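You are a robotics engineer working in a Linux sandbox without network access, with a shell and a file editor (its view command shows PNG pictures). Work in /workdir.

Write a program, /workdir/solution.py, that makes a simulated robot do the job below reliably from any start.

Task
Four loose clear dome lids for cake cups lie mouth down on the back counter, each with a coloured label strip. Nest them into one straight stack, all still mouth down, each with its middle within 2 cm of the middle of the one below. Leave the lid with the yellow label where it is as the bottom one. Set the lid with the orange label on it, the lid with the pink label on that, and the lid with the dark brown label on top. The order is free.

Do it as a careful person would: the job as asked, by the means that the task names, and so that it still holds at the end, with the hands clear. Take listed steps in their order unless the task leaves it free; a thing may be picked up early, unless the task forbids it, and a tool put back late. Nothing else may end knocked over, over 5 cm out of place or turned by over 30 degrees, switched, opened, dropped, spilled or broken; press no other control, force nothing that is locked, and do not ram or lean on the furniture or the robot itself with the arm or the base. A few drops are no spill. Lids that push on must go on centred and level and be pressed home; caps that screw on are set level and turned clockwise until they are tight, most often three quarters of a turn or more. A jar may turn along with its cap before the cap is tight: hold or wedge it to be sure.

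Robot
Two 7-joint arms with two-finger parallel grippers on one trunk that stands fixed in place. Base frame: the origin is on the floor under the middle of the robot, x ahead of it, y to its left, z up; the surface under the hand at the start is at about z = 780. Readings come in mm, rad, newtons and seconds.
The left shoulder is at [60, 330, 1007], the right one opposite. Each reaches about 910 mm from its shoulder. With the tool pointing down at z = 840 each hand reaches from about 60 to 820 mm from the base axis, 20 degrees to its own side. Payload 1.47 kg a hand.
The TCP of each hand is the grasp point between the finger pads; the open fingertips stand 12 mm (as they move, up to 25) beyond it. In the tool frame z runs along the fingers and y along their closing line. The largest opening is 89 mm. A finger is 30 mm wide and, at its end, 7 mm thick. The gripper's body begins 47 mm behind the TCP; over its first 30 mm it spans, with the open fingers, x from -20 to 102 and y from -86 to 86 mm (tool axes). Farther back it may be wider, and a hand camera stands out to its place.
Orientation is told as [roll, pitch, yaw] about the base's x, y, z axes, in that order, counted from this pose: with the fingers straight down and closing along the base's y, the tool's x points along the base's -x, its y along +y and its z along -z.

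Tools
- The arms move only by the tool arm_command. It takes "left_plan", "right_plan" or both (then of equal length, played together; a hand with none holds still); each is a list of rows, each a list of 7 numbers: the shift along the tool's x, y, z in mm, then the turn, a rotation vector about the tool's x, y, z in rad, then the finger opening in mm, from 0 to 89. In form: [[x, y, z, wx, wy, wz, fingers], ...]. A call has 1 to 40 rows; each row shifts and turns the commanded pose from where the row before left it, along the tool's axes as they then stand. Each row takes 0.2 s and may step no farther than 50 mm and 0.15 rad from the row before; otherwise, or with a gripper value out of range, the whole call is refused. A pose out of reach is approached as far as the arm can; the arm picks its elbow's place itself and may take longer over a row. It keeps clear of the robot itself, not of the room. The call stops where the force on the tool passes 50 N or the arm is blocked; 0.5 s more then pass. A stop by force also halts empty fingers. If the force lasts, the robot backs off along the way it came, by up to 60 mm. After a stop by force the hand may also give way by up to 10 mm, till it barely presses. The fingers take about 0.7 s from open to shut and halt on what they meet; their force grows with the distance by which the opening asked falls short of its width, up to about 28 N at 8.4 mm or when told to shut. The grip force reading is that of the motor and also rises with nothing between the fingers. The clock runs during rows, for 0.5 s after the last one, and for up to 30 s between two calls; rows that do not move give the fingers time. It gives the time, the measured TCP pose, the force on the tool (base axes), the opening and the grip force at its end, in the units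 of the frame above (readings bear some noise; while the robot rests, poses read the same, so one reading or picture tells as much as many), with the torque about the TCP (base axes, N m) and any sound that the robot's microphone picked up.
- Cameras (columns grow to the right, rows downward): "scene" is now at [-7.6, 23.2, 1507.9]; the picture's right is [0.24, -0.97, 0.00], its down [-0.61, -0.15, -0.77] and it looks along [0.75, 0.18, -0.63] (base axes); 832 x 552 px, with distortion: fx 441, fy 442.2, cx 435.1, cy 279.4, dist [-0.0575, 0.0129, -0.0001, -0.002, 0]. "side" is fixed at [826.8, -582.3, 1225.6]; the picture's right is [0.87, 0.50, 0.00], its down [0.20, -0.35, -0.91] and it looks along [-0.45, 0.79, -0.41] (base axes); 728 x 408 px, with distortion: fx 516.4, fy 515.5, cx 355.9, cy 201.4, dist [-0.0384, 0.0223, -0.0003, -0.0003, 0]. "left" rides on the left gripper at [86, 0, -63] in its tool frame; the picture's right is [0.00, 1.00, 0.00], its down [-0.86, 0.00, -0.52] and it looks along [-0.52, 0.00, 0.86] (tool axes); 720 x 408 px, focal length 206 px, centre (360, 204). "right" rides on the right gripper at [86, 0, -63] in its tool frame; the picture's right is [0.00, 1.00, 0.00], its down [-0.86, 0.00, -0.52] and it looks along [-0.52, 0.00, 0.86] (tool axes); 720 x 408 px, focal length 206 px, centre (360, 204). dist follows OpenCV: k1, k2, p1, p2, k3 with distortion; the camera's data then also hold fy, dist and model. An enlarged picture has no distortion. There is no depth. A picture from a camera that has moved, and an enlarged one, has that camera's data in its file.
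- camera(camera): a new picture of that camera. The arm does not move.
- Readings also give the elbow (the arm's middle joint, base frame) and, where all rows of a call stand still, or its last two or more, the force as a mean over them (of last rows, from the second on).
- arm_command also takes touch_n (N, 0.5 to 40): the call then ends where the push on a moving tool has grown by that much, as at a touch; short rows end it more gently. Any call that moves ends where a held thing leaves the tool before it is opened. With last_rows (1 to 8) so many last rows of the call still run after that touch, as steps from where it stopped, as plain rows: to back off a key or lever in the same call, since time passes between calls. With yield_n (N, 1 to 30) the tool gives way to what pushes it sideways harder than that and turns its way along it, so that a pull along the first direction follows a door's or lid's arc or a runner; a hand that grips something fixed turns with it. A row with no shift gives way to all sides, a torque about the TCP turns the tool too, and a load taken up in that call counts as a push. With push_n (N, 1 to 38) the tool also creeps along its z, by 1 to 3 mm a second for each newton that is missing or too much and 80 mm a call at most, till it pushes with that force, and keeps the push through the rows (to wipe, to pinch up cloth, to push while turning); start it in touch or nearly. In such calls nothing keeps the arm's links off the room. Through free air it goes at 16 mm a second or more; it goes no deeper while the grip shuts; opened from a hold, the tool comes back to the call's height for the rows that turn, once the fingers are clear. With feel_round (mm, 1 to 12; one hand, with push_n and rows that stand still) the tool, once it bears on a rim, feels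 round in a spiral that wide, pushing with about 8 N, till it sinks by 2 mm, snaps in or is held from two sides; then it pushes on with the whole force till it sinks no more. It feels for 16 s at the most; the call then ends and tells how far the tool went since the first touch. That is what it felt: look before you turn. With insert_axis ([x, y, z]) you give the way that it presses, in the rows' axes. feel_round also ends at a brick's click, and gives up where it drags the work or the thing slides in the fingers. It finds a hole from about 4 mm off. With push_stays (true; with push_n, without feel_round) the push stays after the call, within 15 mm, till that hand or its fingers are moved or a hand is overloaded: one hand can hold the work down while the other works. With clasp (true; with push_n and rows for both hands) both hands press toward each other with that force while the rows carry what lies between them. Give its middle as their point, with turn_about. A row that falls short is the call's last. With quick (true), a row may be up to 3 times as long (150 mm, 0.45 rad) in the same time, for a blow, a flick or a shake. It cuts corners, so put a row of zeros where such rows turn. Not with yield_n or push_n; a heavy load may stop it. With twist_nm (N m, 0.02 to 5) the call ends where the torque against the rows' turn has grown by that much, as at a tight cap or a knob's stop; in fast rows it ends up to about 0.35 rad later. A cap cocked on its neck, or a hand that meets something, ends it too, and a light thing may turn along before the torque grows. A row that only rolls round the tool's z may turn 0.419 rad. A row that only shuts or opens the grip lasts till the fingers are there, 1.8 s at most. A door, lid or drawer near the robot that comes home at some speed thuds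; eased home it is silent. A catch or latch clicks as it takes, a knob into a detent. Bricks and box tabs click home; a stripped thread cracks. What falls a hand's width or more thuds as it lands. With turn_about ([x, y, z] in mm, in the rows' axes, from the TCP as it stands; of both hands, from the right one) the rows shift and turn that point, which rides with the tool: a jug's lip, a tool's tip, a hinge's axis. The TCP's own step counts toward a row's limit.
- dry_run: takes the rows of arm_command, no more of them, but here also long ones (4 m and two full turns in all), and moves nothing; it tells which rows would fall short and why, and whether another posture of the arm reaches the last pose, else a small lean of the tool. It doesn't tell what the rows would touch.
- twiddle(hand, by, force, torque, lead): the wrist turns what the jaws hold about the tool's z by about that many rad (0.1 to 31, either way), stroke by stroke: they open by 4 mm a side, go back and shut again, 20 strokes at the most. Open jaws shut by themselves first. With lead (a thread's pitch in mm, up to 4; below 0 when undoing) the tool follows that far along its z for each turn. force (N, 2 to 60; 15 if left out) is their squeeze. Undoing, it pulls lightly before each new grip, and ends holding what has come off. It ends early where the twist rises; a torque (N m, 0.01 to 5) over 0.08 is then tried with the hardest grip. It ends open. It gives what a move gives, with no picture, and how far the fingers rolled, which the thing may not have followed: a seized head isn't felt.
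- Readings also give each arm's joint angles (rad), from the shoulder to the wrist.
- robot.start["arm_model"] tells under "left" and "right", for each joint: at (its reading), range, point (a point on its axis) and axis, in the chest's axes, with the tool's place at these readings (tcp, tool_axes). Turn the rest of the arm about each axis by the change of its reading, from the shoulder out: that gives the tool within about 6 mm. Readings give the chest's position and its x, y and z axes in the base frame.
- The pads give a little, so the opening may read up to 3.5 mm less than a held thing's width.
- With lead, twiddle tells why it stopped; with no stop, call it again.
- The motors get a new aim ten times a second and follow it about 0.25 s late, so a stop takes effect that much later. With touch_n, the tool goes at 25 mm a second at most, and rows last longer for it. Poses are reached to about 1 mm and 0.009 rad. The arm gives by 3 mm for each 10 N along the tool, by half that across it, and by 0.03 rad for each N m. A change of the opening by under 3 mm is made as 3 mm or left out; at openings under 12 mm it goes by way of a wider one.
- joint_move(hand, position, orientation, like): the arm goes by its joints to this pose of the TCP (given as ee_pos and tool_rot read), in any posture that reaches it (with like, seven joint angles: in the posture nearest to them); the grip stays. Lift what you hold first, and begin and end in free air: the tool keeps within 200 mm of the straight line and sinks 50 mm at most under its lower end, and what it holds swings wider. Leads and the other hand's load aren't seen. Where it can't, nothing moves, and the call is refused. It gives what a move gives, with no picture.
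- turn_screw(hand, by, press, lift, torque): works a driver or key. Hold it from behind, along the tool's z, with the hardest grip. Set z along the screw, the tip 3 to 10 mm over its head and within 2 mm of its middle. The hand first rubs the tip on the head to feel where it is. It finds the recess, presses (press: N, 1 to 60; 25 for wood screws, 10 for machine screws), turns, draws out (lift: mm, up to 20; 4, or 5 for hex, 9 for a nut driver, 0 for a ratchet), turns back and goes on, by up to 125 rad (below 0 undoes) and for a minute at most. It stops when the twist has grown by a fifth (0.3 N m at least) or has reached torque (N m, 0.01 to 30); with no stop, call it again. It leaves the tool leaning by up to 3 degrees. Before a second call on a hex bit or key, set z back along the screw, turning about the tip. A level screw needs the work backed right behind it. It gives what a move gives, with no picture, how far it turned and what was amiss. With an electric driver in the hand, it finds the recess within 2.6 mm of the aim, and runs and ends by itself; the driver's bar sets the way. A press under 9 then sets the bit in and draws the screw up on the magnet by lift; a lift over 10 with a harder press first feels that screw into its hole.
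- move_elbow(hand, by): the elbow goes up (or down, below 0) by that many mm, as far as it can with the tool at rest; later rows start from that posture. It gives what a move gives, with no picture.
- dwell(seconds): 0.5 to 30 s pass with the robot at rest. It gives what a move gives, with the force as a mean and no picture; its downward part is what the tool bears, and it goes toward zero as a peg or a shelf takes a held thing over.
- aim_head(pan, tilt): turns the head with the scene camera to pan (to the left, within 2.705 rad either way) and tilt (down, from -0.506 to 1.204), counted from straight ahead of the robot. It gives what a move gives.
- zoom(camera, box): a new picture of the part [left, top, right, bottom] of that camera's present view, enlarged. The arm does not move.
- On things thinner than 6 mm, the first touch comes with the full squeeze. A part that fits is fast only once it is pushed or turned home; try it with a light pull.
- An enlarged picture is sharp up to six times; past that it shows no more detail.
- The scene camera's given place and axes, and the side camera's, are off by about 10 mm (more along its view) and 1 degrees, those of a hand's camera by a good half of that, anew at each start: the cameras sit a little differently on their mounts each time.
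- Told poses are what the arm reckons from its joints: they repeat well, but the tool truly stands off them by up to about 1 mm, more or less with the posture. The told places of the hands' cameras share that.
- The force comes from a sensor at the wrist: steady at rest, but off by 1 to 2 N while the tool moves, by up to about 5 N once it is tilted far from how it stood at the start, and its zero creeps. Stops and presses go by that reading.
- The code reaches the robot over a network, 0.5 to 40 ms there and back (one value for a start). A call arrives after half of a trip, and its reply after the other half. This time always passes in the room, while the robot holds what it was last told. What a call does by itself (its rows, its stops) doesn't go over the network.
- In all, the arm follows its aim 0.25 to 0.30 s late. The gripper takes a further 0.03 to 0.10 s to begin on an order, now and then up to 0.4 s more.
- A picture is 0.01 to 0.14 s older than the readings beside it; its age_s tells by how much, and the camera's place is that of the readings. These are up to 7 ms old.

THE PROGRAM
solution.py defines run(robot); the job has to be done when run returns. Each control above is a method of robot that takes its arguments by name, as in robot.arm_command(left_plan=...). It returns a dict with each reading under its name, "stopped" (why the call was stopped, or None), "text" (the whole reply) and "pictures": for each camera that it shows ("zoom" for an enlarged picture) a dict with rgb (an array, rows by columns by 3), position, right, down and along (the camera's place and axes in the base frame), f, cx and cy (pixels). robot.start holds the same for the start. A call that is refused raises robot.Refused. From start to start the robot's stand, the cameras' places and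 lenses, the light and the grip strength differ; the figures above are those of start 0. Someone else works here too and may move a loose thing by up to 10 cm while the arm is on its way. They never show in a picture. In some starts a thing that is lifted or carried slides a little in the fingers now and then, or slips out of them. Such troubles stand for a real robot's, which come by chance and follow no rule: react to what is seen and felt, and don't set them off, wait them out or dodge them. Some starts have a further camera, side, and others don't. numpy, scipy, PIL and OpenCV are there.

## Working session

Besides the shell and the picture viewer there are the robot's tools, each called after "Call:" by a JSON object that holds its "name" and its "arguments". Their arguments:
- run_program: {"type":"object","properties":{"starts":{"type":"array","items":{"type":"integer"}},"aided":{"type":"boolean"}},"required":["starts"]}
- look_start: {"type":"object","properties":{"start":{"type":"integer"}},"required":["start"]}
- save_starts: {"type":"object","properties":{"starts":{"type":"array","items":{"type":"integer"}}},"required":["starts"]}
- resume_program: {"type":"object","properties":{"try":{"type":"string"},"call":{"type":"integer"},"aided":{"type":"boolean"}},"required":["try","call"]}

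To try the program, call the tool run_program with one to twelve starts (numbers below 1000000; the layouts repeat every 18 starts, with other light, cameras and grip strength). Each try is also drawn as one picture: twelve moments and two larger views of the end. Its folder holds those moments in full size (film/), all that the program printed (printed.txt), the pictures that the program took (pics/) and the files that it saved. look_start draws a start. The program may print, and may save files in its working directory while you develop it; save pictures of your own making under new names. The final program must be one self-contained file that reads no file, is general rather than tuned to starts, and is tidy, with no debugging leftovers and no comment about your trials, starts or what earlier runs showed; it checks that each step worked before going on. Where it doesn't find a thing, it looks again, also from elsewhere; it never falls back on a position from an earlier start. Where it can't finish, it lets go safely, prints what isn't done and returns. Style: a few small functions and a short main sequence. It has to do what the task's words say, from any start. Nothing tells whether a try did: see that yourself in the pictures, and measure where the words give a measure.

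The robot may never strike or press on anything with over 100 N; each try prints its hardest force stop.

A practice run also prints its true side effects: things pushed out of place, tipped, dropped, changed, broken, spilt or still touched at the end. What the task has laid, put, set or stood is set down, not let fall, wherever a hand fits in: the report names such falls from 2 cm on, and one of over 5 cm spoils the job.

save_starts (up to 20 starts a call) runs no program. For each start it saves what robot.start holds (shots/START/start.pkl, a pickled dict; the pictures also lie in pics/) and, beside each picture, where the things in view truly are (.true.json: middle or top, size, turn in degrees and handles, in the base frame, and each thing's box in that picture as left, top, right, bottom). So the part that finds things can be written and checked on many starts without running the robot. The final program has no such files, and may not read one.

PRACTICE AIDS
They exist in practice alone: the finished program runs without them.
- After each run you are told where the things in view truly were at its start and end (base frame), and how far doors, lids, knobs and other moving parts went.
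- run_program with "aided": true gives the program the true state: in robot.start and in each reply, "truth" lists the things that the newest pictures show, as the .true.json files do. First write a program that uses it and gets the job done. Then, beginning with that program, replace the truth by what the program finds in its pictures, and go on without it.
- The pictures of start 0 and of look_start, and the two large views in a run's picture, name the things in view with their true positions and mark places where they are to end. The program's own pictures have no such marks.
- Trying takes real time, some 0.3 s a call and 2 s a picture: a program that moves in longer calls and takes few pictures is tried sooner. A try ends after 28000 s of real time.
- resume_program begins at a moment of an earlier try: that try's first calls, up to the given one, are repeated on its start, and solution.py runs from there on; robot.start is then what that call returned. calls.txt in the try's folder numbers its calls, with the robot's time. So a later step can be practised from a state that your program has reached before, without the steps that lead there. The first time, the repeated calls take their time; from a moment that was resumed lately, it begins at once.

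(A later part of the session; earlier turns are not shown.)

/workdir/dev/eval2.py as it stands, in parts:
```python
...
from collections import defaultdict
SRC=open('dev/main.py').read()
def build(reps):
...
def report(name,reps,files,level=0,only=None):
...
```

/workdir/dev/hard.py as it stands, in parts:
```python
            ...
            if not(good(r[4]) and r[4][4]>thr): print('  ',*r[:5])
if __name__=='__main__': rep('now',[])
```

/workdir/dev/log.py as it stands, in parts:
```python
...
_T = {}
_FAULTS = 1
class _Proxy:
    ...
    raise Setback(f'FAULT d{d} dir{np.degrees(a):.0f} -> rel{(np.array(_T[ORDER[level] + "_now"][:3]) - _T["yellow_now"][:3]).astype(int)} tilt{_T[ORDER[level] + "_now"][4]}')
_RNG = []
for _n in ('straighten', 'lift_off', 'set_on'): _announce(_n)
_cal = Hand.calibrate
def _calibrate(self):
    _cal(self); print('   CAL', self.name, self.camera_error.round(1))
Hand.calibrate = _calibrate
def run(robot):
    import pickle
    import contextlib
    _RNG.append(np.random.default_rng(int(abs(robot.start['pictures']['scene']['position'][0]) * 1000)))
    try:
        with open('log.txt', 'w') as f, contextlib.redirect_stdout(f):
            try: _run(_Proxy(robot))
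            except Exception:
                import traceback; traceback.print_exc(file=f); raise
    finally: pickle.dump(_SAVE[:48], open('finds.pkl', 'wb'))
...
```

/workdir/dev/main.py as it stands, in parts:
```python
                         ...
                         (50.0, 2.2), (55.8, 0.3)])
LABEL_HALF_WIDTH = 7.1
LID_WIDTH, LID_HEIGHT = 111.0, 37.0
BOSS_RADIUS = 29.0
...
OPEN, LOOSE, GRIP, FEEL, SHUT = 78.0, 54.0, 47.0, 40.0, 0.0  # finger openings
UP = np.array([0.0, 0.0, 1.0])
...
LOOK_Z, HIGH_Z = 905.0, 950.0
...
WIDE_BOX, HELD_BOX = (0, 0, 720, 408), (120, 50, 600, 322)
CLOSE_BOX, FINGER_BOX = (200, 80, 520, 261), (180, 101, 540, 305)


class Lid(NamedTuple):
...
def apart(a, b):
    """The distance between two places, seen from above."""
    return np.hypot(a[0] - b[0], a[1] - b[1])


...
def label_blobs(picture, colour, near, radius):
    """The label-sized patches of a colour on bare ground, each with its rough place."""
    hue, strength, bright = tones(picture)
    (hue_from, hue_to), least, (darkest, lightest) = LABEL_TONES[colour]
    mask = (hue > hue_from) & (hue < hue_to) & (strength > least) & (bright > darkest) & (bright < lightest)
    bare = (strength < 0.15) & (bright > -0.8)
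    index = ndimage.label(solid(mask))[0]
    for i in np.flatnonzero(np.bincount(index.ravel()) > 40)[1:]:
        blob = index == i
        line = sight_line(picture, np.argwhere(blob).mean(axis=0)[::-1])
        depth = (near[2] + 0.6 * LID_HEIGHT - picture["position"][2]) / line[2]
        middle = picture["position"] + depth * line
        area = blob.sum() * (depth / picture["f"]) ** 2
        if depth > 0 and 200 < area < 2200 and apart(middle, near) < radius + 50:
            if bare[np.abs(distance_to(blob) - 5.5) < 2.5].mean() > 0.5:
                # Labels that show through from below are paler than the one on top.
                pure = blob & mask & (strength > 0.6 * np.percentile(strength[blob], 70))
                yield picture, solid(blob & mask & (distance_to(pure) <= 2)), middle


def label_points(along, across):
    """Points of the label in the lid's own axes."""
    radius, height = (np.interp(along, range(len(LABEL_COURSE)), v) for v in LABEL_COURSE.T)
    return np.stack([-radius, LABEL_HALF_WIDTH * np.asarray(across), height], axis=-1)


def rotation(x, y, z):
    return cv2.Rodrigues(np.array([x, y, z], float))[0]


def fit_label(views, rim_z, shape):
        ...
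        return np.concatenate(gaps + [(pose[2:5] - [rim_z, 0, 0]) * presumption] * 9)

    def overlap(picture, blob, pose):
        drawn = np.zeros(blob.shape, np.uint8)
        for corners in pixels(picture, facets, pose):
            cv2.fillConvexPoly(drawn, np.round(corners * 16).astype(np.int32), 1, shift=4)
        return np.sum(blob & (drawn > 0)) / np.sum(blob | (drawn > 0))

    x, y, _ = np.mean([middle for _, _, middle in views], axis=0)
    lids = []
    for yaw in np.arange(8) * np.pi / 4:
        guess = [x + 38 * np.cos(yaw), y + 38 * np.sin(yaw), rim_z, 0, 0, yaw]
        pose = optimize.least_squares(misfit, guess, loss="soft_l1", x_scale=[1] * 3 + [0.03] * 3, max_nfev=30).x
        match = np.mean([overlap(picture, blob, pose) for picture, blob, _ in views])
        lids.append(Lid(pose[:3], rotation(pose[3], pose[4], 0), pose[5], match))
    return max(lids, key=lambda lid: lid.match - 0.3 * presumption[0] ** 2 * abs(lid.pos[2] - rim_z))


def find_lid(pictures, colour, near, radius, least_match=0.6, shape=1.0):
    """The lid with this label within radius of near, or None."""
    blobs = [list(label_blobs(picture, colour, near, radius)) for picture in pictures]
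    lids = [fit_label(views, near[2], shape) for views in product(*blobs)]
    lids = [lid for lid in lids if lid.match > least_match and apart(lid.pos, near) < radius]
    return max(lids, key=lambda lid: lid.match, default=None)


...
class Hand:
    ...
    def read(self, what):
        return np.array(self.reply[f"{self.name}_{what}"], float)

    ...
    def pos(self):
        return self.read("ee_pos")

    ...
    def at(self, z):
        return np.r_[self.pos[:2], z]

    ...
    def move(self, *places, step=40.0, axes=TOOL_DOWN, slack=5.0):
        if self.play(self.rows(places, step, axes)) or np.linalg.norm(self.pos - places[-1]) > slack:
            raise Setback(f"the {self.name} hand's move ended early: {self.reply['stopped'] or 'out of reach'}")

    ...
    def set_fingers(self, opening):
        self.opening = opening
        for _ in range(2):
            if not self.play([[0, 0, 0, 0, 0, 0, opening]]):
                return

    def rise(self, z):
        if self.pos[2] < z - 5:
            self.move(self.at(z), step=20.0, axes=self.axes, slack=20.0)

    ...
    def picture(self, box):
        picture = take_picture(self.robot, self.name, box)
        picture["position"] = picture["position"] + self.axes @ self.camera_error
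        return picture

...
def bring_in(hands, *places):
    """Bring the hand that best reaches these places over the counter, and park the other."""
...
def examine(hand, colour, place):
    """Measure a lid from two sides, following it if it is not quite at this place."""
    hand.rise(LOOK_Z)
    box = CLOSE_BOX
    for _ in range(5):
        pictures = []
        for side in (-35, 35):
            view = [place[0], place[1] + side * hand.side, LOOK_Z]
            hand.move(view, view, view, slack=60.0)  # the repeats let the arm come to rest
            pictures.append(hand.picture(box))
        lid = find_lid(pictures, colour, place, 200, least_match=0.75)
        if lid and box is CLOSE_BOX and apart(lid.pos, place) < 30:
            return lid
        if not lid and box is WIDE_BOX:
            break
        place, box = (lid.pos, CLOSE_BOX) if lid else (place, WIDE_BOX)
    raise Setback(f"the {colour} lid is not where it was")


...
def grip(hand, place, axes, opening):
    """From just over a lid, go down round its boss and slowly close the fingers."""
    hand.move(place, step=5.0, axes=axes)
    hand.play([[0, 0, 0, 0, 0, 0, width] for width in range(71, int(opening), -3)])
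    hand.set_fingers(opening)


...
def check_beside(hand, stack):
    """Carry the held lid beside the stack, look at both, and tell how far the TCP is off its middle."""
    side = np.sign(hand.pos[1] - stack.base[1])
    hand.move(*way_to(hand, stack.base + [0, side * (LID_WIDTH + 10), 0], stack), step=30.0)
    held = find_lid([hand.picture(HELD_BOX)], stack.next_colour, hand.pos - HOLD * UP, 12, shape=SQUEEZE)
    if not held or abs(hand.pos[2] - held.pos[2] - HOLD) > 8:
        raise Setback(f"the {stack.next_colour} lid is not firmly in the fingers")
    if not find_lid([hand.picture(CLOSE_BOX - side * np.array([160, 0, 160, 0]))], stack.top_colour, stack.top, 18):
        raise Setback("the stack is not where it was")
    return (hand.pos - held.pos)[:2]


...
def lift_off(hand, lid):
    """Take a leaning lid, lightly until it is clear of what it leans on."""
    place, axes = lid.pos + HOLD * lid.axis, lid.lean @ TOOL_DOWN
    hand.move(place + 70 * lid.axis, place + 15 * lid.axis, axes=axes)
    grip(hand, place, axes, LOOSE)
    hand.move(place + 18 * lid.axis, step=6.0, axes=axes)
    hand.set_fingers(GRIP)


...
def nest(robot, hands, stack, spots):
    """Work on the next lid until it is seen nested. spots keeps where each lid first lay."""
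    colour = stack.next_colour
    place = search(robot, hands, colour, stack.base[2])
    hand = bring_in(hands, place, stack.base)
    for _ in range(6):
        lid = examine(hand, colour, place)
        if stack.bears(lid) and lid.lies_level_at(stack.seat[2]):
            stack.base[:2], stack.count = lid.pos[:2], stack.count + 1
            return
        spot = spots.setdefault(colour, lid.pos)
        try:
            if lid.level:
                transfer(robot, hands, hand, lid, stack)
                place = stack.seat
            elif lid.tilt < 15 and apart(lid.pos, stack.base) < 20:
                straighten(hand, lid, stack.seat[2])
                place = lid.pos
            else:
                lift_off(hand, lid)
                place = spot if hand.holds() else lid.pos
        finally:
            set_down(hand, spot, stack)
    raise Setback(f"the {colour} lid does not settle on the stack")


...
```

```bash
cd /workdir && python - <<'E'
s=open('dev/main.py').read()
def rep(a,b):
    global s
    assert s.count(a)==1,a
    s=s.replace(a,b)
rep('''    x, y, _ = np.mean([middle for _, _, middle in views], axis=0)
    lids = []
    for yaw in np.arange(8) * np.pi / 4:
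        guess = [x + 38 * np.cos(yaw), y + 38 * np.sin(yaw), rim_z, 0, 0, yaw]
''','''    lids = []
    for yaw in np.arange(8) * np.pi / 4:
        guess = np.r_[label_middle(views) - rotation(0, 0, yaw) @ LABEL_MIDDLE, 0, 0, yaw]
''')
rep('''LABEL_HALF_WIDTH = 7.1
''','''LABEL_HALF_WIDTH, LABEL_MIDDLE = 7.1, (-38.0, 0.0, 22.2)
''')
rep("near[2] + 0.6 * LID_HEIGHT -","near[2] + LABEL_MIDDLE[2] -")
rep('''def label_points(along''','''def label_middle(views):
    """Where the sight lines to two blobs meet; of a single blob, its rough place."""
    if len(views) == 1:
        return views[0][2]
    (eye, line), (other_eye, other_line) = [(p["position"], middle - p["position"]) for p, _, middle in views]
    return eye + line * np.linalg.norm(other_eye - eye) / np.linalg.norm(line - other_line)


def label_points(along''')
rep('200 < area','100 < area')
rep("self.move(self.at(z), step=20.0, axes=self.axes, slack=20.0)","self.move(self.at(z), step=20.0, slack=20.0)")
rep('''    """Measure a lid from two sides, following it if it is not quite at this place."""
    hand.rise(LOOK_Z)
    box = CLOSE_BOX
    for _ in range(5):
        pictures = []
        for side in (-35, 35):
            view = [place[0], place[1] + side * hand.side, LOOK_Z]
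            hand.move(view, view, view, slack=60.0)  # the repeats let the arm come to rest
            pictures.append(hand.picture(box))
        lid = find_lid(pictures, colour, place, 200, least_match=0.75)
        if lid and box is CLOSE_BOX and apart(lid.pos, place) < 30:
            return lid
        if not lid and box is WIDE_BOX:
            break
        place, box = (lid.pos, CLOSE_BOX) if lid else (place, WIDE_BOX)
''','''    """Measure a lid from two sides, following it if it leans or is not quite at this place."""
    hand.rise(LOOK_Z)
    aim, box = place, CLOSE_BOX
    for _ in range(6):
        pictures = []
        for side in (-35, 35):
            view = [aim[0], aim[1] + side * hand.side, LOOK_Z]
            hand.move(view, view, view, slack=80.0)  # the repeats let the arm come to rest
            pictures.append(hand.picture(box))
        lid = find_lid(pictures, colour, place, 200, least_match=0.5 if box is WIDE_BOX else 0.75)
        if lid:
            place, ahead = lid.pos, 70 * lid.axis
            if box is not WIDE_BOX and apart(place + ahead, aim) < 30:
                return lid
            aim, box = place + ahead, CLOSE_BOX - 1.5 * ahead[1] * BOX_RIGHT
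        elif box is WIDE_BOX:
            break
        else:
            box = WIDE_BOX
''')
rep('''CLOSE_BOX, FINGER_BOX = (200, 80, 520, 261), (180, 101, 540, 305)
''','''CLOSE_BOX, FINGER_BOX = (200, 80, 520, 261), (180, 101, 540, 305)
BOX_RIGHT = np.array([1, 0, 1, 0])
''')
rep("CLOSE_BOX - side * np.array([160, 0, 160, 0])","CLOSE_BOX - 160 * side * BOX_RIGHT")
rep('''    hand.move(place + 70 * lid.axis, place + 15 * lid.axis, axes=axes)
    grip(hand, place, axes, LOOSE)
''','''    hand.move(place + 15 * lid.axis + 40 * UP, place + 15 * lid.axis, axes=axes)
    for depth in (0, 3, 6):
        grip(hand, place - depth * lid.axis, axes, LOOSE)
        if hand.read("grip_force") > 1.0:
            break
        hand.set_fingers(OPEN)
''')
rep("hand = bring_in(hands, place, stack.base)","hand = bring_in(hands, place, stack.base, spots.get(colour, place))")
open('dev/main.py','w').write(s)
E
cat > /tmp/t2.py <<'E'
import sys,glob; sys.path.insert(0,'dev')
from eval2 import *
if __name__=='__main__':
    F=sorted(glob.glob('runs/033*/finds.pkl'))
    report('new',[],F)
    report('d1',[('(pure) <= 2','(pure) <= 1')],F)
E
python /tmp/t2.py
```

```text
== new missed 2 of 243 ['search start68:24', 'search start68:32']
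  held brown up        n 10 mean [ 0.7 -0.7 -1.3 -0.2] sd [ 0.5  0.8  0.8  0.5] max [ 1.6  2.6  2.4  0.9] m>=0.92
  held orange up       n 12 mean [ 0.3 -0.8 -0.7 -0.4] sd [ 0.5  0.6  0.8  0.5] max [ 1.4  1.9  2.4  0.9] m>=0.93
  held pink up         n 10 mean [-0.3  0.8  0.1 -0.5] sd [ 1.1  1.5  1.1  0.5] max [ 1.9  4.8  2.4  1.0] m>=0.95
  search brown lone    n 10 mean [ 1.9 -3.6 -1.6  0.0] sd [ 11.4   7.7   2.2   0.0] max [ 24.8  13.9   5.6   0.0] m>=0.80
  search orange lone   n 12 mean [ 4.5 -2.3 -0.3  0.0] sd [ 12.4   8.6   1.7   0.0] max [ 23.4  18.0   4.1   0.0] m>=0.85
  search pink lone     n 11 mean [ 1.4 -6.5 -1.1  0.0] sd [ 8.5  6.9  3.4  0.0] max [ 14.6  17.2  10.4   0.1] m>=0.79
  search yellow lone   n 10 mean [ 1.0 -3.8  0.3  0.0] sd [ 10.0   6.5   2.4   0.0] max [ 17.8  12.6   4.8   0.0] m>=0.84
  side orange up       n 10 mean [-0.8 -2.6  0.6  0.1] sd [ 1.1  1.4  1.8  0.1] max [ 2.4  5.9  2.9  0.3] m>=0.94
  side pink up         n 10 mean [-0.9  3.0  0.5  0.1] sd [ 1.4  1.0  0.9  0.3] max [ 3.3  4.9  2.0  0.8] m>=0.91
  side yellow lone     n 12 mean [ 0.3  0.0 -0.6  0.1] sd [ 1.3  1.3  1.0  0.1] max [ 2.3  3.3  3.0  0.3] m>=0.89
  two brown lone       n 20 mean [ 0.6 -0.1 -1.5  0.6] sd [ 0.8  1.0  0.7  0.2] max [ 1.6  1.8  2.8  1.3] m>=0.95
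  two brown up         n 10 mean [ 0.1 -0.1 -3.7  2.6] sd [ 0.7  0.9  0.5  0.7] max [ 1.3  2.6  4.5  4.3] m>=0.87
  two orange lone      n 26 mean [ 0.9 -0.1 -1.6  0.7] sd [ 0.8  0.7  0.4  0.5] max [ 1.9  1.9  2.3  1.8] m>=0.96
  two orange up        n 22 mean [ 0.2 -0.0 -3.4  2.4] sd [ 0.9  1.0  0.9  0.7] max [ 2.5  2.2  5.6  3.8] m>=0.94
  two pink lone        n 22 mean [ 0.4 -0.2 -1.3  0.9] sd [ 0.8  1.1  0.5  0.5] max [ 2.3  1.9  2.4  2.1] m>=0.95
  two pink up          n 21 mean [ 0.1 -0.1 -2.0  1.5] sd [ 0.9  0.9  0.6  0.6] max [ 2.1  2.0  3.4  2.7] m>=0.95
  two yellow lone      n 13 mean [ 0.6  0.1 -1.1  0.9] sd [ 0.9  0.8  0.5  0.4] max [ 1.7  1.8  2.2  1.9] m>=0.96
== d1 missed 2 of 243 ['search start68:24', 'search start68:32']
  held brown up        n 10 mean [ 0.7 -0.6 -1.4 -0.2] sd [ 0.4  0.8  0.7  0.5] max [ 1.6  2.5  2.6  0.9] m>=0.92
  held orange up       n 12 mean [ 1.0 -0.8 -1.8 -0.4] sd [ 0.5  0.6  0.8  0.5] max [ 2.1  1.9  3.7  0.9] m>=0.91
  held pink up         n 10 mean [-0.3  0.8  0.1 -0.5] sd [ 1.1  1.5  1.1  0.5] max [ 1.9  4.8  2.4  1.0] m>=0.95
  search brown lone    n 10 mean [ 1.9 -3.6 -1.6  0.0] sd [ 11.4   7.7   2.2   0.0] max [ 24.8  13.9   5.6   0.0] m>=0.80
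  search orange lone   n 12 mean [ 4.5 -2.3 -0.3  0.0] sd [ 12.4   8.6   1.7   0.0] max [ 23.4  18.0   4.1   0.0] m>=0.85
  search pink lone     n 11 mean [ 1.6 -7.3 -1.7  0.0] sd [ 8.6  8.0  4.7  0.0] max [ 14.6  22.8  15.7   0.1] m>=0.78
  search yellow lone   n 10 mean [ 1.1 -3.8  0.2  0.0] sd [ 9.9  6.5  2.4  0.0] max [ 17.8  12.6   4.8   0.0] m>=0.84
  side orange up       n 10 mean [-0.3 -1.9 -0.3  0.1] sd [ 1.0  1.2  1.5  0.1] max [ 1.9  4.9  2.6  0.2] m>=0.86
  side pink up         n 10 mean [-0.8  2.9  0.4  0.1] sd [ 1.4  1.0  0.9  0.3] max [ 3.3  4.9  2.0  0.8] m>=0.91
  side yellow lone     n 12 mean [ 0.3 -0.0 -0.7  0.1] sd [ 1.4  1.3  1.0  0.1] max [ 2.2  3.3  3.0  0.3] m>=0.89
  two brown lone       n 20 mean [ 0.6 -0.1 -1.5  0.6] sd [ 0.8  1.0  0.7  0.2] max [ 1.6  1.6  2.8  1.1] m>=0.95
  two brown up         n 10 mean [ 0.1  0.3 -3.6  2.4] sd [ 0.7  1.1  0.5  0.6] max [ 1.3  1.9  4.6  3.0] m>=0.88
  two orange lone      n 26 mean [ 0.9 -0.2 -1.3  0.5] sd [ 0.7  0.7  0.4  0.3] max [ 1.9  1.3  2.1  1.1] m>=0.94
  two orange up        n 22 mean [ 0.3 -0.1 -2.8  1.5] sd [ 0.9  0.9  0.9  0.7] max [ 2.5  2.5  4.9  3.0] m>=0.95
  two pink lone        n 22 mean [ 0.4 -0.2 -1.3  1.0] sd [ 0.8  1.1  0.5  0.5] max [ 2.3  1.9  2.4  2.1] m>=0.95
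  two pink up          n 21 mean [ 0.1 -0.2 -2.0  1.5] sd [ 0.9  0.9  0.6  0.6] max [ 2.1  2.0  3.4  2.7] m>=0.95
  two yellow lone      n 13 mean [ 0.6  0.1 -1.1  0.8] sd [ 0.9  0.8  0.5  0.4] max [ 1.7  1.7  2.2  1.9] m>=0.96
```

```bash
cd /workdir && sed -i 's/(distance_to(pure) <= 2)/(distance_to(pure) <= 1)/' dev/main.py && cat dev/main.py dev/log.py > solution.py && python -c "import solution"
```

```text
(no output)
```

Call:
{"name": "run_program", "arguments": {"starts": [18,19,20,25,27,35,36,39], "aided": true}}

```text
start 18: the program ran to its end; ended at 505 s after 412 calls; force stops 0; side effects: none; picture: runs/036_start18/film.png
truly, at the start (base frame, mm): carrot dome lid middle [538.0, 284.0, 798.0], turned -88.0 degrees; confetti dome lid middle [546.0, 84.0, 798.0], turned -88.0 degrees; strawberries and cream dome lid middle [553.0, -116.0, 798.0], turned -88.0 degrees; smores dome lid middle [692.0, 190.0, 798.0], turned -88.0 degrees
truly, at the end (base frame, mm): carrot dome lid middle [545.0, 84.0, 812.0], turned -87.0 degrees; confetti dome lid middle [545.0, 84.0, 798.0], turned -87.0 degrees; strawberries and cream dome lid middle [545.0, 84.0, 826.0], turned -87.0 degrees; smores dome lid middle [524.0, 118.0, 831.0], turned -90.0 degrees; top back counter drawer middle [624.0, 418.0, 674.0], slid to 0.0 (shut 0.0, open 475.0); teacher gift box middle [766.0, -489.0, 842.0], turned -88.0 degrees
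truly, parts that move: top back counter drawer slides from 0 (shut) to 475 (open) mm: 0 at the start, 0 to 0 on the way, 0 at the end; upper middle back counter drawer slides from 0 (shut) to 475 (open) mm: 0 at the start, 0 to 0 on the way, 0 at the end; lower middle back counter drawer slides from 0 (shut) to 475 (open) mm: 0 at the start, 0 to 0 on the way, 0 at the end; left gift cupboard door turns from 0 (shut) to 94 (open) degrees: 0 at the start, 0 to 0 on the way, 0 at the end
> set_on / Setback: FAULT d10 dir-67 -> rel[ 0 -8 16] tilt10 / > straighten / > set_on / Setback: FAULT d60 dir-78 -> rel[ 15 -31  27] tilt36 / > lift_off / > set_on / > set_on / Setback: FAULT d40 dir97 -> rel[-21  34  32] tilt49 / Setback: the brown lid is not where it was / Setback: the brown lid is not where it was / Setback: the brown lid is not where it was / Setback: the brown lid is not where it was / Setback: the brown lid is not where it was / Setback: the brown lid is not where it was / Setback: the brown lid is not where it was / Setback: the brown lid is not where it was / Setback: the brown lid is not where it was / Not nested: brown.

start 19: the program ran to its end; ended at 236 s after 194 calls; force stops 0; side effects: none; picture: runs/036_start19/film.png
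truly, at the start (base frame, mm): carrot dome lid middle [477.0, 222.0, 798.0], turned -85.0 degrees; confetti dome lid middle [492.0, 23.0, 798.0], turned -85.0 degrees; strawberries and cream dome lid middle [508.0, -176.0, 798.0], turned -85.0 degrees; smores dome lid middle [634.0, 134.0, 798.0], turned -85.0 degrees; top back counter drawer middle [556.0, 360.0, 674.0], slid to 0.0 (shut 0.0, open 475.0); dotted jumbo gift mug middle [826.0, 240.0, 948.0], turned -120.0 degrees; dotted jumbo gift mug middle [828.0, 405.0, 948.0], turned -70.0 degrees
truly, at the end (base frame, mm): carrot dome lid middle [492.0, 23.0, 812.0], turned -85.0 degrees; confetti dome lid middle [492.0, 23.0, 798.0], turned -85.0 degrees; strawberries and cream dome lid middle [492.0, 23.0, 825.0], turned -85.0 degrees; smores dome lid middle [492.0, 23.0, 839.0], turned -85.0 degrees; top back counter drawer middle [556.0, 360.0, 674.0], slid to 0.0 (shut 0.0, open 475.0); teacher gift box middle [738.0, -541.0, 842.0], turned -85.0 degrees; wide gift box middle [534.0, 773.0, 945.0], turned -81.0 degrees; dotted jumbo gift mug middle [828.0, 405.0, 948.0], turned -70.0 degrees
truly, parts that move: top back counter drawer slides from 0 (shut) to 475 (open) mm: 0 at the start, 0 to 0 on the way, 0 at the end; upper middle back counter drawer slides from 0 (shut) to 475 (open) mm: 0 at the start, 0 to 0 on the way, 0 at the end; lower middle back counter drawer slides from 0 (shut) to 475 (open) mm: 0 at the start, 0 to 0 on the way, 0 at the end; left gift cupboard door turns from 0 (shut) to 94 (open) degrees: 0 at the start, 0 to 0 on the way, 0 at the end
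> set_on / Setback: FAULT d6 dir116 -> rel[ 0  2 15] tilt4 / > set_on / Setback: the right  row 5 (right hand): the held thing left the tool; the commanded pose i / > set_on / > set_on / Setback: FAULT d25 dir85 -> rel[11 38 33] tilt49 / > lift_off / > set_on / Done: the lids are nested.

start 20: the program ran to its end; ended at 390 s after 317 calls; force stops 0; side effects: none; picture: runs/036_start20/film.png
truly, at the start (base frame, mm): carrot dome lid middle [506.0, 225.0, 798.0], turned -87.0 degrees; confetti dome lid middle [516.0, 26.0, 798.0], turned -87.0 degrees; strawberries and cream dome lid middle [525.0, -174.0, 798.0], turned -87.0 degrees; smores dome lid middle [661.0, 133.0, 798.0], turned -87.0 degrees; dotted jumbo gift mug middle [855.0, 232.0, 948.0], turned -122.0 degrees; top back counter drawer middle [590.0, 360.0, 674.0], slid to 0.0 (shut 0.0, open 475.0)
truly, at the end (base frame, mm): carrot dome lid middle [500.0, 20.0, 812.0], turned -85.0 degrees; confetti dome lid middle [500.0, 20.0, 798.0], turned -85.0 degrees; strawberries and cream dome lid middle [500.0, 20.0, 825.0], turned -85.0 degrees; smores dome lid middle [500.0, 20.0, 839.0], turned -85.0 degrees; top back counter drawer middle [590.0, 360.0, 674.0], slid to 0.0 (shut 0.0, open 475.0); teacher gift box middle [744.0, -545.0, 842.0], turned -87.0 degrees; wide gift box middle [579.0, 774.0, 945.0], turned -83.0 degrees
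truly, parts that move: top back counter drawer slides from 0 (shut) to 475 (open) mm: 0 at the start, 0 to 0 on the way, 0 at the end; upper middle back counter drawer slides from 0 (shut) to 475 (open) mm: 0 at the start, 0 to 0 on the way, 0 at the end; lower middle back counter drawer slides from 0 (shut) to 475 (open) mm: 0 at the start, 0 to 0 on the way, 0 at the end; left gift cupboard door turns from 0 (shut) to 94 (open) degrees: 0 at the start, 0 to 0 on the way, 0 at the end
> set_on / Setback: FAULT d60 dir86 -> rel[ 6 45 21] tilt24 / > lift_off / > set_on / > set_on / Setback: FAULT d25 dir-73 -> rel[ 20 -25  27] tilt36 / > lift_off / > lift_off / > lift_off / Setback: the right  row 2 (right hand): the held thing left the tool; the commanded pose i / > lift_off / > lift_off / Setback: the right hand's move ended early: out of reach / > lift_off / > lift_off / > set_on / > set_on / Setback: FAULT d6 dir-70 -> rel[ 0 -7 43] tilt9 / > straighten / Done: the lids are nested.

start 25: the program ran to its end; ended at 325 s after 263 calls; force stops 0; side effects: none; picture: runs/036_start25/film.png
truly, at the start (base frame, mm): carrot dome lid middle [472.0, 223.0, 798.0], turned -85.0 degrees; confetti dome lid middle [491.0, 23.0, 798.0], turned -85.0 degrees; strawberries and cream dome lid middle [510.0, -176.0, 798.0], turned -85.0 degrees; smores dome lid middle [631.0, 137.0, 798.0], turned -85.0 degrees; top back counter drawer middle [550.0, 361.0, 674.0], slid to 0.0 (shut 0.0, open 475.0); dotted jumbo gift mug middle [821.0, 245.0, 948.0], turned -120.0 degrees; dotted jumbo gift mug middle [821.0, 411.0, 948.0], turned -70.0 degrees; dotted jumbo gift mug middle [851.0, 6.0, 948.0], turned -95.0 degrees
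truly, at the end (base frame, mm): carrot dome lid middle [485.0, 18.0, 812.0], turned -85.0 degrees; confetti dome lid middle [485.0, 18.0, 798.0], turned -85.0 degrees; strawberries and cream dome lid middle [485.0, 18.0, 825.0], turned -85.0 degrees; smores dome lid middle [485.0, 18.0, 839.0], turned -85.0 degrees; top back counter drawer middle [550.0, 361.0, 674.0], slid to 0.0 (shut 0.0, open 475.0); teacher gift box middle [744.0, -537.0, 842.0], turned -85.0 degrees; wide gift box middle [521.0, 774.0, 945.0], turned -81.0 degrees; dotted jumbo gift mug middle [821.0, 411.0, 948.0], turned -70.0 degrees
truly, parts that move: top back counter drawer slides from 0 (shut) to 475 (open) mm: 0 at the start, 0 to 0 on the way, 0 at the end; upper middle back counter drawer slides from 0 (shut) to 475 (open) mm: 0 at the start, 0 to 0 on the way, 0 at the end; lower middle back counter drawer slides from 0 (shut) to 475 (open) mm: 0 at the start, 0 to 0 on the way, 0 at the end; left gift cupboard door turns from 0 (shut) to 94 (open) degrees: 0 at the start, 0 to 0 on the way, 0 at the end
> set_on / Setback: FAULT d25 dir96 -> rel[-4  9 17] tilt12 / > straighten / > set_on / Setback: FAULT d60 dir-98 -> rel[-27 -40  27] tilt36 / > lift_off / > set_on / > set_on / Setback: FAULT d60 dir75 -> rel[17 42 33] tilt45 / > lift_off / > lift_off / > set_on / Done: the lids are nested.

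start 27: the program ran to its end; ended at 249 s after 203 calls; force stops 0; side effects: none; picture: runs/036_start27/film.png
truly, at the start (base frame, mm): carrot dome lid middle [491.0, 185.0, 798.0], turned -90.0 degrees; confetti dome lid middle [490.0, -15.0, 798.0], turned -90.0 degrees; strawberries and cream dome lid middle [489.0, -215.0, 798.0], turned -90.0 degrees; smores dome lid middle [640.0, 84.0, 798.0], turned -90.0 degrees; dotted jumbo gift mug middle [855.0, -322.0, 948.0], turned -70.0 degrees; dotted jumbo gift mug middle [851.0, -516.0, 948.0], turned -80.0 degrees; teacher gift box middle [687.0, -598.0, 842.0], turned -90.0 degrees; dotted jumbo gift mug middle [846.0, -68.0, 948.0], turned -100.0 degrees; dotted jumbo gift mug middle [840.0, 173.0, 948.0], turned -125.0 degrees; top back counter drawer middle [582.0, 315.0, 674.0], slid to 0.0 (shut 0.0, open 475.0)
truly, at the end (base frame, mm): carrot dome lid middle [489.0, -12.0, 812.0], turned -88.0 degrees; confetti dome lid middle [489.0, -12.0, 798.0], turned -88.0 degrees; strawberries and cream dome lid middle [489.0, -12.0, 825.0], turned -88.0 degrees; smores dome lid middle [489.0, -12.0, 839.0], turned -88.0 degrees; top back counter drawer middle [582.0, 315.0, 674.0], slid to 0.0 (shut 0.0, open 475.0); teacher gift box middle [687.0, -598.0, 842.0], turned -90.0 degrees; wide gift box middle [593.0, 729.0, 945.0], turned -86.0 degrees
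truly, parts that move: top back counter drawer slides from 0 (shut) to 475 (open) mm: 0 at the start, 0 to 0 on the way, 0 at the end; upper middle back counter drawer slides from 0 (shut) to 475 (open) mm: 0 at the start, 0 to 0 on the way, 0 at the end; lower middle back counter drawer slides from 0 (shut) to 475 (open) mm: 0 at the start, 0 to 0 on the way, 0 at the end; left gift cupboard door turns from 0 (shut) to 94 (open) degrees: 0 at the start, 0 to 0 on the way, 0 at the end
> set_on / Setback: FAULT d40 dir80 -> rel[12  6 17] tilt16 / > lift_off / > straighten / > set_on / Setback: FAULT d25 dir-69 -> rel[ 12 -25  26] tilt35 / > lift_off / > set_on / > set_on / Setback: FAULT d6 dir245 -> rel[ 0 -7 43] tilt9 / > straighten / Done: the lids are nested.

start 35: the program ran to its end; ended at 301 s after 260 calls; force stops 0; side effects: none; picture: runs/036_start35/film.png
truly, at the start (base frame, mm): carrot dome lid middle [511.0, 302.0, 798.0], turned -84.0 degrees; confetti dome lid middle [533.0, 103.0, 798.0], turned -84.0 degrees; strawberries and cream dome lid middle [555.0, -95.0, 798.0], turned -84.0 degrees; smores dome lid middle [671.0, 219.0, 798.0], turned -84.0 degrees
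truly, at the end (base frame, mm): carrot dome lid middle [533.0, 99.0, 812.0], turned -83.0 degrees; confetti dome lid middle [533.0, 99.0, 798.0], turned -83.0 degrees; strawberries and cream dome lid middle [533.0, 99.0, 825.0], turned -83.0 degrees; smores dome lid middle [533.0, 99.0, 839.0], turned -83.0 degrees; top back counter drawer middle [587.0, 442.0, 674.0], slid to 0.0 (shut 0.0, open 475.0); teacher gift box middle [796.0, -453.0, 842.0], turned -84.0 degrees
truly, parts that move: top back counter drawer slides from 0 (shut) to 475 (open) mm: 0 at the start, 0 to 0 on the way, 0 at the end; upper middle back counter drawer slides from 0 (shut) to 475 (open) mm: 0 at the start, 0 to 0 on the way, 0 at the end; lower middle back counter drawer slides from 0 (shut) to 475 (open) mm: 0 at the start, 0 to 0 on the way, 0 at the end; left gift cupboard door turns from 0 (shut) to 94 (open) degrees: 0 at the start, 0 to 0 on the way, 0 at the end
> set_on / Setback: FAULT d100 dir81 -> rel[ 21 102   0] tilt0 / > set_on / > set_on / Setback: FAULT d60 dir-92 -> rel[-15 -33  28] tilt34 / > lift_off / > set_on / > set_on / Setback: FAULT d16 dir237 -> rel[ -7 -40  34] tilt45 / > lift_off / > set_on / Done: the lids are nested.

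start 36: the program ran to its end; ended at 295 s after 251 calls; force stops 0; side effects: none; picture: runs/036_start36/film.png
truly, at the start (base frame, mm): carrot dome lid middle [538.0, 284.0, 798.0], turned -88.0 degrees; confetti dome lid middle [546.0, 84.0, 798.0], turned -88.0 degrees; strawberries and cream dome lid middle [553.0, -116.0, 798.0], turned -88.0 degrees; smores dome lid middle [692.0, 190.0, 798.0], turned -88.0 degrees
truly, at the end (base frame, mm): carrot dome lid middle [547.0, 84.0, 812.0], turned -88.0 degrees; confetti dome lid middle [547.0, 84.0, 798.0], turned -88.0 degrees; strawberries and cream dome lid middle [547.0, 85.0, 825.0], turned -88.0 degrees; smores dome lid middle [547.0, 85.0, 839.0], turned -88.0 degrees; top back counter drawer middle [624.0, 418.0, 674.0], slid to 0.0 (shut 0.0, open 475.0); teacher gift box middle [766.0, -489.0, 842.0], turned -88.0 degrees
truly, parts that move: top back counter drawer slides from 0 (shut) to 475 (open) mm: 0 at the start, 0 to 0 on the way, 0 at the end; upper middle back counter drawer slides from 0 (shut) to 475 (open) mm: 0 at the start, 0 to 0 on the way, 0 at the end; lower middle back counter drawer slides from 0 (shut) to 475 (open) mm: 0 at the start, 0 to 0 on the way, 0 at the end; left gift cupboard door turns from 0 (shut) to 94 (open) degrees: 0 at the start, 0 to 0 on the way, 0 at the end
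> set_on / Setback: FAULT d6 dir-76 -> rel[ 1 -4 15] tilt5 / > set_on / Setback: FAULT d60 dir-94 -> rel[ -2 -31  28] tilt33 / > lift_off / > set_on / > set_on / Setback: FAULT d40 dir107 -> rel[-34  13  33] tilt47 / > lift_off / > set_on / Done: the lids are nested.

start 39: the program ran to its end; ended at 398 s after 338 calls; force stops 0; side effects: cup confetti/cap was pushed out of place; picture: runs/036_start39/film.png
truly, at the start (base frame, mm): carrot dome lid middle [565.0, 259.0, 798.0], turned -91.0 degrees; confetti dome lid middle [563.0, 59.0, 798.0], turned -91.0 degrees; strawberries and cream dome lid middle [561.0, -141.0, 798.0], turned -91.0 degrees; smores dome lid middle [714.0, 157.0, 798.0], turned -91.0 degrees; top back counter drawer middle [656.0, 389.0, 674.0], slid to 0.0 (shut 0.0, open 475.0)
truly, at the end (base frame, mm): carrot dome lid middle [600.0, 11.0, 812.0], turned -74.0 degrees; confetti dome lid middle [600.0, 11.0, 798.0], turned -74.0 degrees; strawberries and cream dome lid middle [600.0, 11.0, 826.0], turned -74.0 degrees; smores dome lid middle [599.0, 12.0, 839.0], turned -74.0 degrees; teacher gift box middle [757.0, -524.0, 842.0], turned -91.0 degrees; top back counter drawer middle [656.0, 389.0, 674.0], slid to 0.0 (shut 0.0, open 475.0)
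truly, parts that move: top back counter drawer slides from 0 (shut) to 475 (open) mm: 0 at the start, 0 to 0 on the way, 0 at the end; upper middle back counter drawer slides from 0 (shut) to 475 (open) mm: 0 at the start, 0 to 0 on the way, 0 at the end; lower middle back counter drawer slides from 0 (shut) to 475 (open) mm: 0 at the start, 0 to 0 on the way, 0 at the end; left gift cupboard door turns from 0 (shut) to 94 (open) degrees: 0 at the start, 0 to 0 on the way, 0 at the end
> set_on / Setback: FAULT d25 dir95 -> rel[-7 19 19] tilt23 / > lift_off / > lift_off / > set_on / Setback: FAULT d10 dir41 -> rel[ 7  7 30] tilt12 / > straighten / > set_on / Setback: FAULT d40 dir71 -> rel[-23  27  34] tilt46 / > lift_off / > lift_off / Setback: the brown lid is not where it was / > lift_off / Setback: the brown lid is not where it was / > lift_off / > set_on / Done: the lids are nested.
```

```bash
cd /workdir && awk '/FAULT d40/{p=1} p' runs/036_start18/log.txt | head -42 | grep -v zoom | cut -c1-170; echo ======; awk '/FAULT d40/{p=1} p' runs/036_start39/log.txt | grep "FIND\|yellow:\|>\|Setb" | cut -c1-230 | head -50
```

```text
Setback: FAULT d40 dir97 -> rel[-21  34  32] tilt49
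167 t207.7 arm_c l [541.3, 121.9, 949.8] op77.6 gf0.0 Fz-0.1  
168 t209.5 joint l [380.2, 400.3, 1000.7] op77.6 gf0.0 Fz-0.1  
169 aim_head  
   FIND search brown None (524.0, 118.0, 813.0, 0.0, 48)
171 t213.4 joint l [529.9, 101.4, 951.0] op77.6 gf0.0 Fz0.1  
172 t214.5 arm_c l [479.5, 99.4, 949.3] op77.6 gf0.1 Fz0.2  
   FIND search brown None (524.0, 118.0, 813.0, 0.0, 48)
174 t217.2 arm_c l [640.7, 99.1, 950.7] op77.6 gf0.0 Fz0.2  
   FIND search brown None (524.0, 118.0, 813.0, 0.0, 48)
176 t219.6 arm_c l [518.8, 299.6, 950.5] op77.6 gf0.1 Fz-0.1  
   FIND search brown None (524.0, 118.0, 813.0, 0.0, 48)
178 t221.5 joint l [379.6, 399.5, 1000.6] op77.6 gf0.1 Fz0.2  
179 t224.1 joint r [529.4, -101.3, 951.0] op78.0 gf0.1 Fz0.2  
180 t225.9 arm_c r [480.5, -98.8, 948.7] op78.0 gf0.0 Fz0.3  
   FIND search brown None (524.0, 118.0, 813.0, 0.0, 48)
182 t228.3 arm_c r [640.6, -100.3, 952.0] op78.0 gf0.1 Fz0.1  
   FIND search brown [534.8  82.6 774.4] tilt 0.2 m 0.63 ERR [ 10.7 -35.4 -38.6] true tilt 48
184 t230.9 joint r [379.8, -400.2, 1000.7] op78.0 gf0.1 Fz0.3  
185 t233.5 joint l [530.5, 101.4, 950.8] op77.6 gf0.1 Fz0.3  
186 t235.7 arm_c l [533.5, 46.5, 904.3] op77.6 gf0.0 Fz0.4  
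188 t237.2 arm_c l [535.4, 117.6, 904.0] op77.6 gf0.0 Fz0.1  
   FIND two brown None (524.0, 118.0, 813.0, 0.0, 48)
190 t238.8 arm_c l [534.7, 47.3, 905.5] op77.6 gf0.1 Fz0.0  
192 t240.3 arm_c l [535.1, 118.0, 904.9] op77.6 gf0.0 Fz-0.1  
   FIND two brown None (524.0, 118.0, 813.0, 0.0, 48)
Setback: the brown lid is not where it was
194 t241.8 arm_c l [535.0, 117.9, 949.8] op77.6 gf0.2 Fz0.1  
195 t243.7 joint l [380.2, 400.2, 999.8] op77.6 gf0.0 Fz0.1  
196 aim_head  
   FIND search brown None (524.0, 118.0, 813.0, 0.0, 48)
======
Setback: FAULT d40 dir71 -> rel[-23  27  34] tilt46
   FIND search brown [543.6 116.4 777.6] tilt 0.0 m 0.65 ERR [-11.4  48.4 -36.4] true tilt 46
   FIND two brown [564.6  55.2 821.8] tilt 48.0 m 0.86 ERR [ 0.9 -2.2  1.7] true tilt 46
> lift_off
172 t205.6 arm_c l [538.9, 86.4, 858.9] op55.5 gf0.1 Fz-0.4  orange:(579, 39, 794, 12, 0) yellow:(579, 39, 780, 12, 0) pink:(579, 39, 807, 12, 0) brown:(556, 64, 814, -4, 46)
176 t210.4 arm_c l [540.1, 85.4, 856.4] op55.5 gf0.4 Fz0.2  orange:(581, 37, 794, 12, 0) yellow:(581, 37, 780, 12, 0) pink:(581, 37, 807, 12, 0) brown:(558, 62, 814, -4, 45)
180 t214.9 arm_c l [541.5, 83.1, 854.4] op56.1 gf0.1 Fz0.5  orange:(584, 35, 794, 13, 0) yellow:(584, 35, 780, 13, 0) pink:(584, 35, 807, 13, 0) brown:(561, 60, 814, -4, 45)
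   FIND two brown [570.9  45.4 822.5] tilt 47.8 m 0.76 ERR [-0.1 -3.3  2.4] true tilt 45
   FIND two brown [570.5  46.1 823.8] tilt 48.1 m 0.86 ERR [-0.7 -2.6  3.7] true tilt 45
> lift_off
197 t234.6 arm_c l [542.5, 75.5, 860.4] op55.5 gf0.1 Fz-0.5  orange:(587, 29, 794, 13, 0) yellow:(587, 29, 780, 13, 0) pink:(587, 29, 807, 13, 0) brown:(562, 53, 814, -5, 45)
205 t244.6 arm_c l [545.9, 73.4, 855.9] op55.5 gf1.2 Fz0.7  orange:(589, 28, 794, 13, 0) yellow:(589, 28, 780, 13, 0) pink:(589, 28, 807, 13, 0) brown:(565, 51, 814, -5, 45)
   FIND two brown None (566.0, 50.0, 814.0, -5.0, 45)
   FIND two brown None (566.0, 50.0, 814.0, -5.0, 45)
Setback: the brown lid is not where it was
   FIND search brown None (566.0, 50.0, 814.0, -5.0, 45)
   FIND search brown [552.1  75.7 777.1] tilt 0.0 m 0.72 ERR [-13.9  25.7 -36.9] true tilt 45
   FIND two brown [574.4  37.2 824. ] tilt 48.2 m 0.83 ERR [-1.1 -2.7  3.9] true tilt 45
> lift_off
234 t279.3 arm_c l [546.4, 67.0, 860.7] op55.5 gf0.0 Fz-0.5  orange:(592, 22, 794, 14, 0) yellow:(592, 22, 780, 14, 0) pink:(592, 22, 807, 14, 0) brown:(567, 46, 814, -4, 45)
239 t284.9 arm_c l [547.3, 65.2, 858.1] op52.5 gf0.0 Fz-0.2  orange:(593, 20, 794, 14, 0) yellow:(593, 20, 780, 14, 0) pink:(593, 20, 807, 14, 0) brown:(567, 43, 814, -4, 45)
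   FIND two brown None (569.0, 42.0, 814.0, -3.0, 45)
   FIND two brown None (569.0, 42.0, 814.0, -3.0, 45)
Setback: the brown lid is not where it was
   FIND search brown None (569.0, 42.0, 814.0, -3.0, 45)
   FIND search brown None (569.0, 42.0, 814.0, -3.0, 45)
   FIND search brown [537.1  42.1 701.3] tilt 0.1 m 0.63 ERR [-3.190e+01  1.000e-01 -1.127e+02] true tilt 45
   FIND two brown None (569.0, 42.0, 814.0, -3.0, 45)
   FIND two brown [577.   32.5 839. ] tilt 54.7 m 0.59 ERR [-6.2 -4.3 17.2] true tilt 45
   FIND two brown [578.2  29.9 821.9] tilt 47.8 m 0.86 ERR [-0.3 -2.3  1.9] true tilt 45
> lift_off
281 t330.2 arm_c l [550.1, 58.9, 858.5] op55.5 gf0.2 Fz-0.3  orange:(595, 16, 794, 15, 0) yellow:(595, 16, 780, 15, 0) pink:(595, 16, 807, 15, 0) brown:(570, 39, 814, -3, 45)
286 t335.6 arm_c l [550.8, 57.4, 857.1] op55.5 gf0.1 Fz0.1  orange:(597, 15, 794, 15, 0) yellow:(597, 15, 780, 15, 0) pink:(597, 15, 807, 15, 0) brown:(571, 37, 814, -3, 45)
289 t340.7 arm_c l [553.0, 56.3, 854.8] op56.1 gf1.2 Fz0.4 stopped in row 6 (left hand): the held thing left the tool; the commanded pose is now the  orange:(599, 11, 794, 16, 0) yellow:(599, 11, 780, 16, 0) pink:(599, 11, 807, 16
   FIND two brown [719.3 153.6 780.8] tilt 1.0 m 0.94 ERR [ 1.2 -2.2  0.8] true tilt 0
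   FIND two pink [600.8   7.5 807.4] tilt 3.6 m 0.94 ERR [ 0.7 -3.3  0.4] true tilt 1
   FIND two pink [600.1   8.4 806.8] tilt 2.6 m 0.95 ERR [-0.  -2.8 -0.2] true tilt 1
   FIND two brown [719.7 153.1 779.7] tilt 1.2 m 0.95 ERR [ 1.7 -2.5 -0.3] true tilt 0
> set_on
   FIND held brown [597.6 130.1 824.2] tilt 0.2 m 0.93 ERR [-1.4  0.1  3.2] true tilt 0
   FIND side pink [606.3  -7.3 799.3] tilt 2.4 m 0.79 ERR [  7.  -19.   -7.8] true tilt 1
   FIND two brown [600.    8.7 820.5] tilt 2.4 m 0.9 ERR [ 1.  -2.5 -0.6] true tilt 1
```

```bash
cd /workdir && python - <<'E'
s=open('dev/main.py').read()
def rep(a,b):
    global s
    assert s.count(a)==1,a
    s=s.replace(a,b)
rep('''    aim, box = place, CLOSE_BOX
    for _ in range(6):
''','''    aim, box = place, CLOSE_BOX
    detours = [(0, 0, 0), (-50, 60, 0), (-50, -60, 0)]
    for _ in range(7):
''')
rep('''        elif box is WIDE_BOX:
            break
        else:
            box = WIDE_BOX
''','''        elif detours:
            aim, box = place + detours.pop(0), WIDE_BOX
        else:
            break
''')
open('dev/main.py','w').write(s)
l=open('dev/log.py').read()
if '_SHIFTS' not in l:
    l=l.replace("_RNG = []\n","""_RNG = []
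_SHIFTS = 1
_shifted = set()
def _shift():
    d = _RNG[0].choice([15, 25, 40, 60, 100]); a = _RNG[0].uniform(0, 6.28); print(f'SHIFT {d} dir{np.degrees(a):.0f}')
    return np.array([d * np.cos(a), d * np.sin(a), 0])
_feel, _beside = feel_height, check_beside
def feel_height(hand, lid):
    key = ('f', int(lid.pos[1] > 0), int(lid.pos[0] > 600))
    if _SHIFTS and key not in _shifted: _shifted.add(key); lid.pos[:] += _shift()
    return _feel(hand, lid)
def check_beside(hand, stack):
    if _SHIFTS and stack.count not in _shifted: _shifted.add(stack.count); stack.base += _shift() * [1, 0.3, 0]
    return _beside(hand, stack)
""").replace('_FAULTS = 1','_FAULTS = 0')
open('dev/log.py','w').write(l)
E
cat dev/main.py dev/log.py > solution.py && python -c "import solution"
```

```text
(no output)
```

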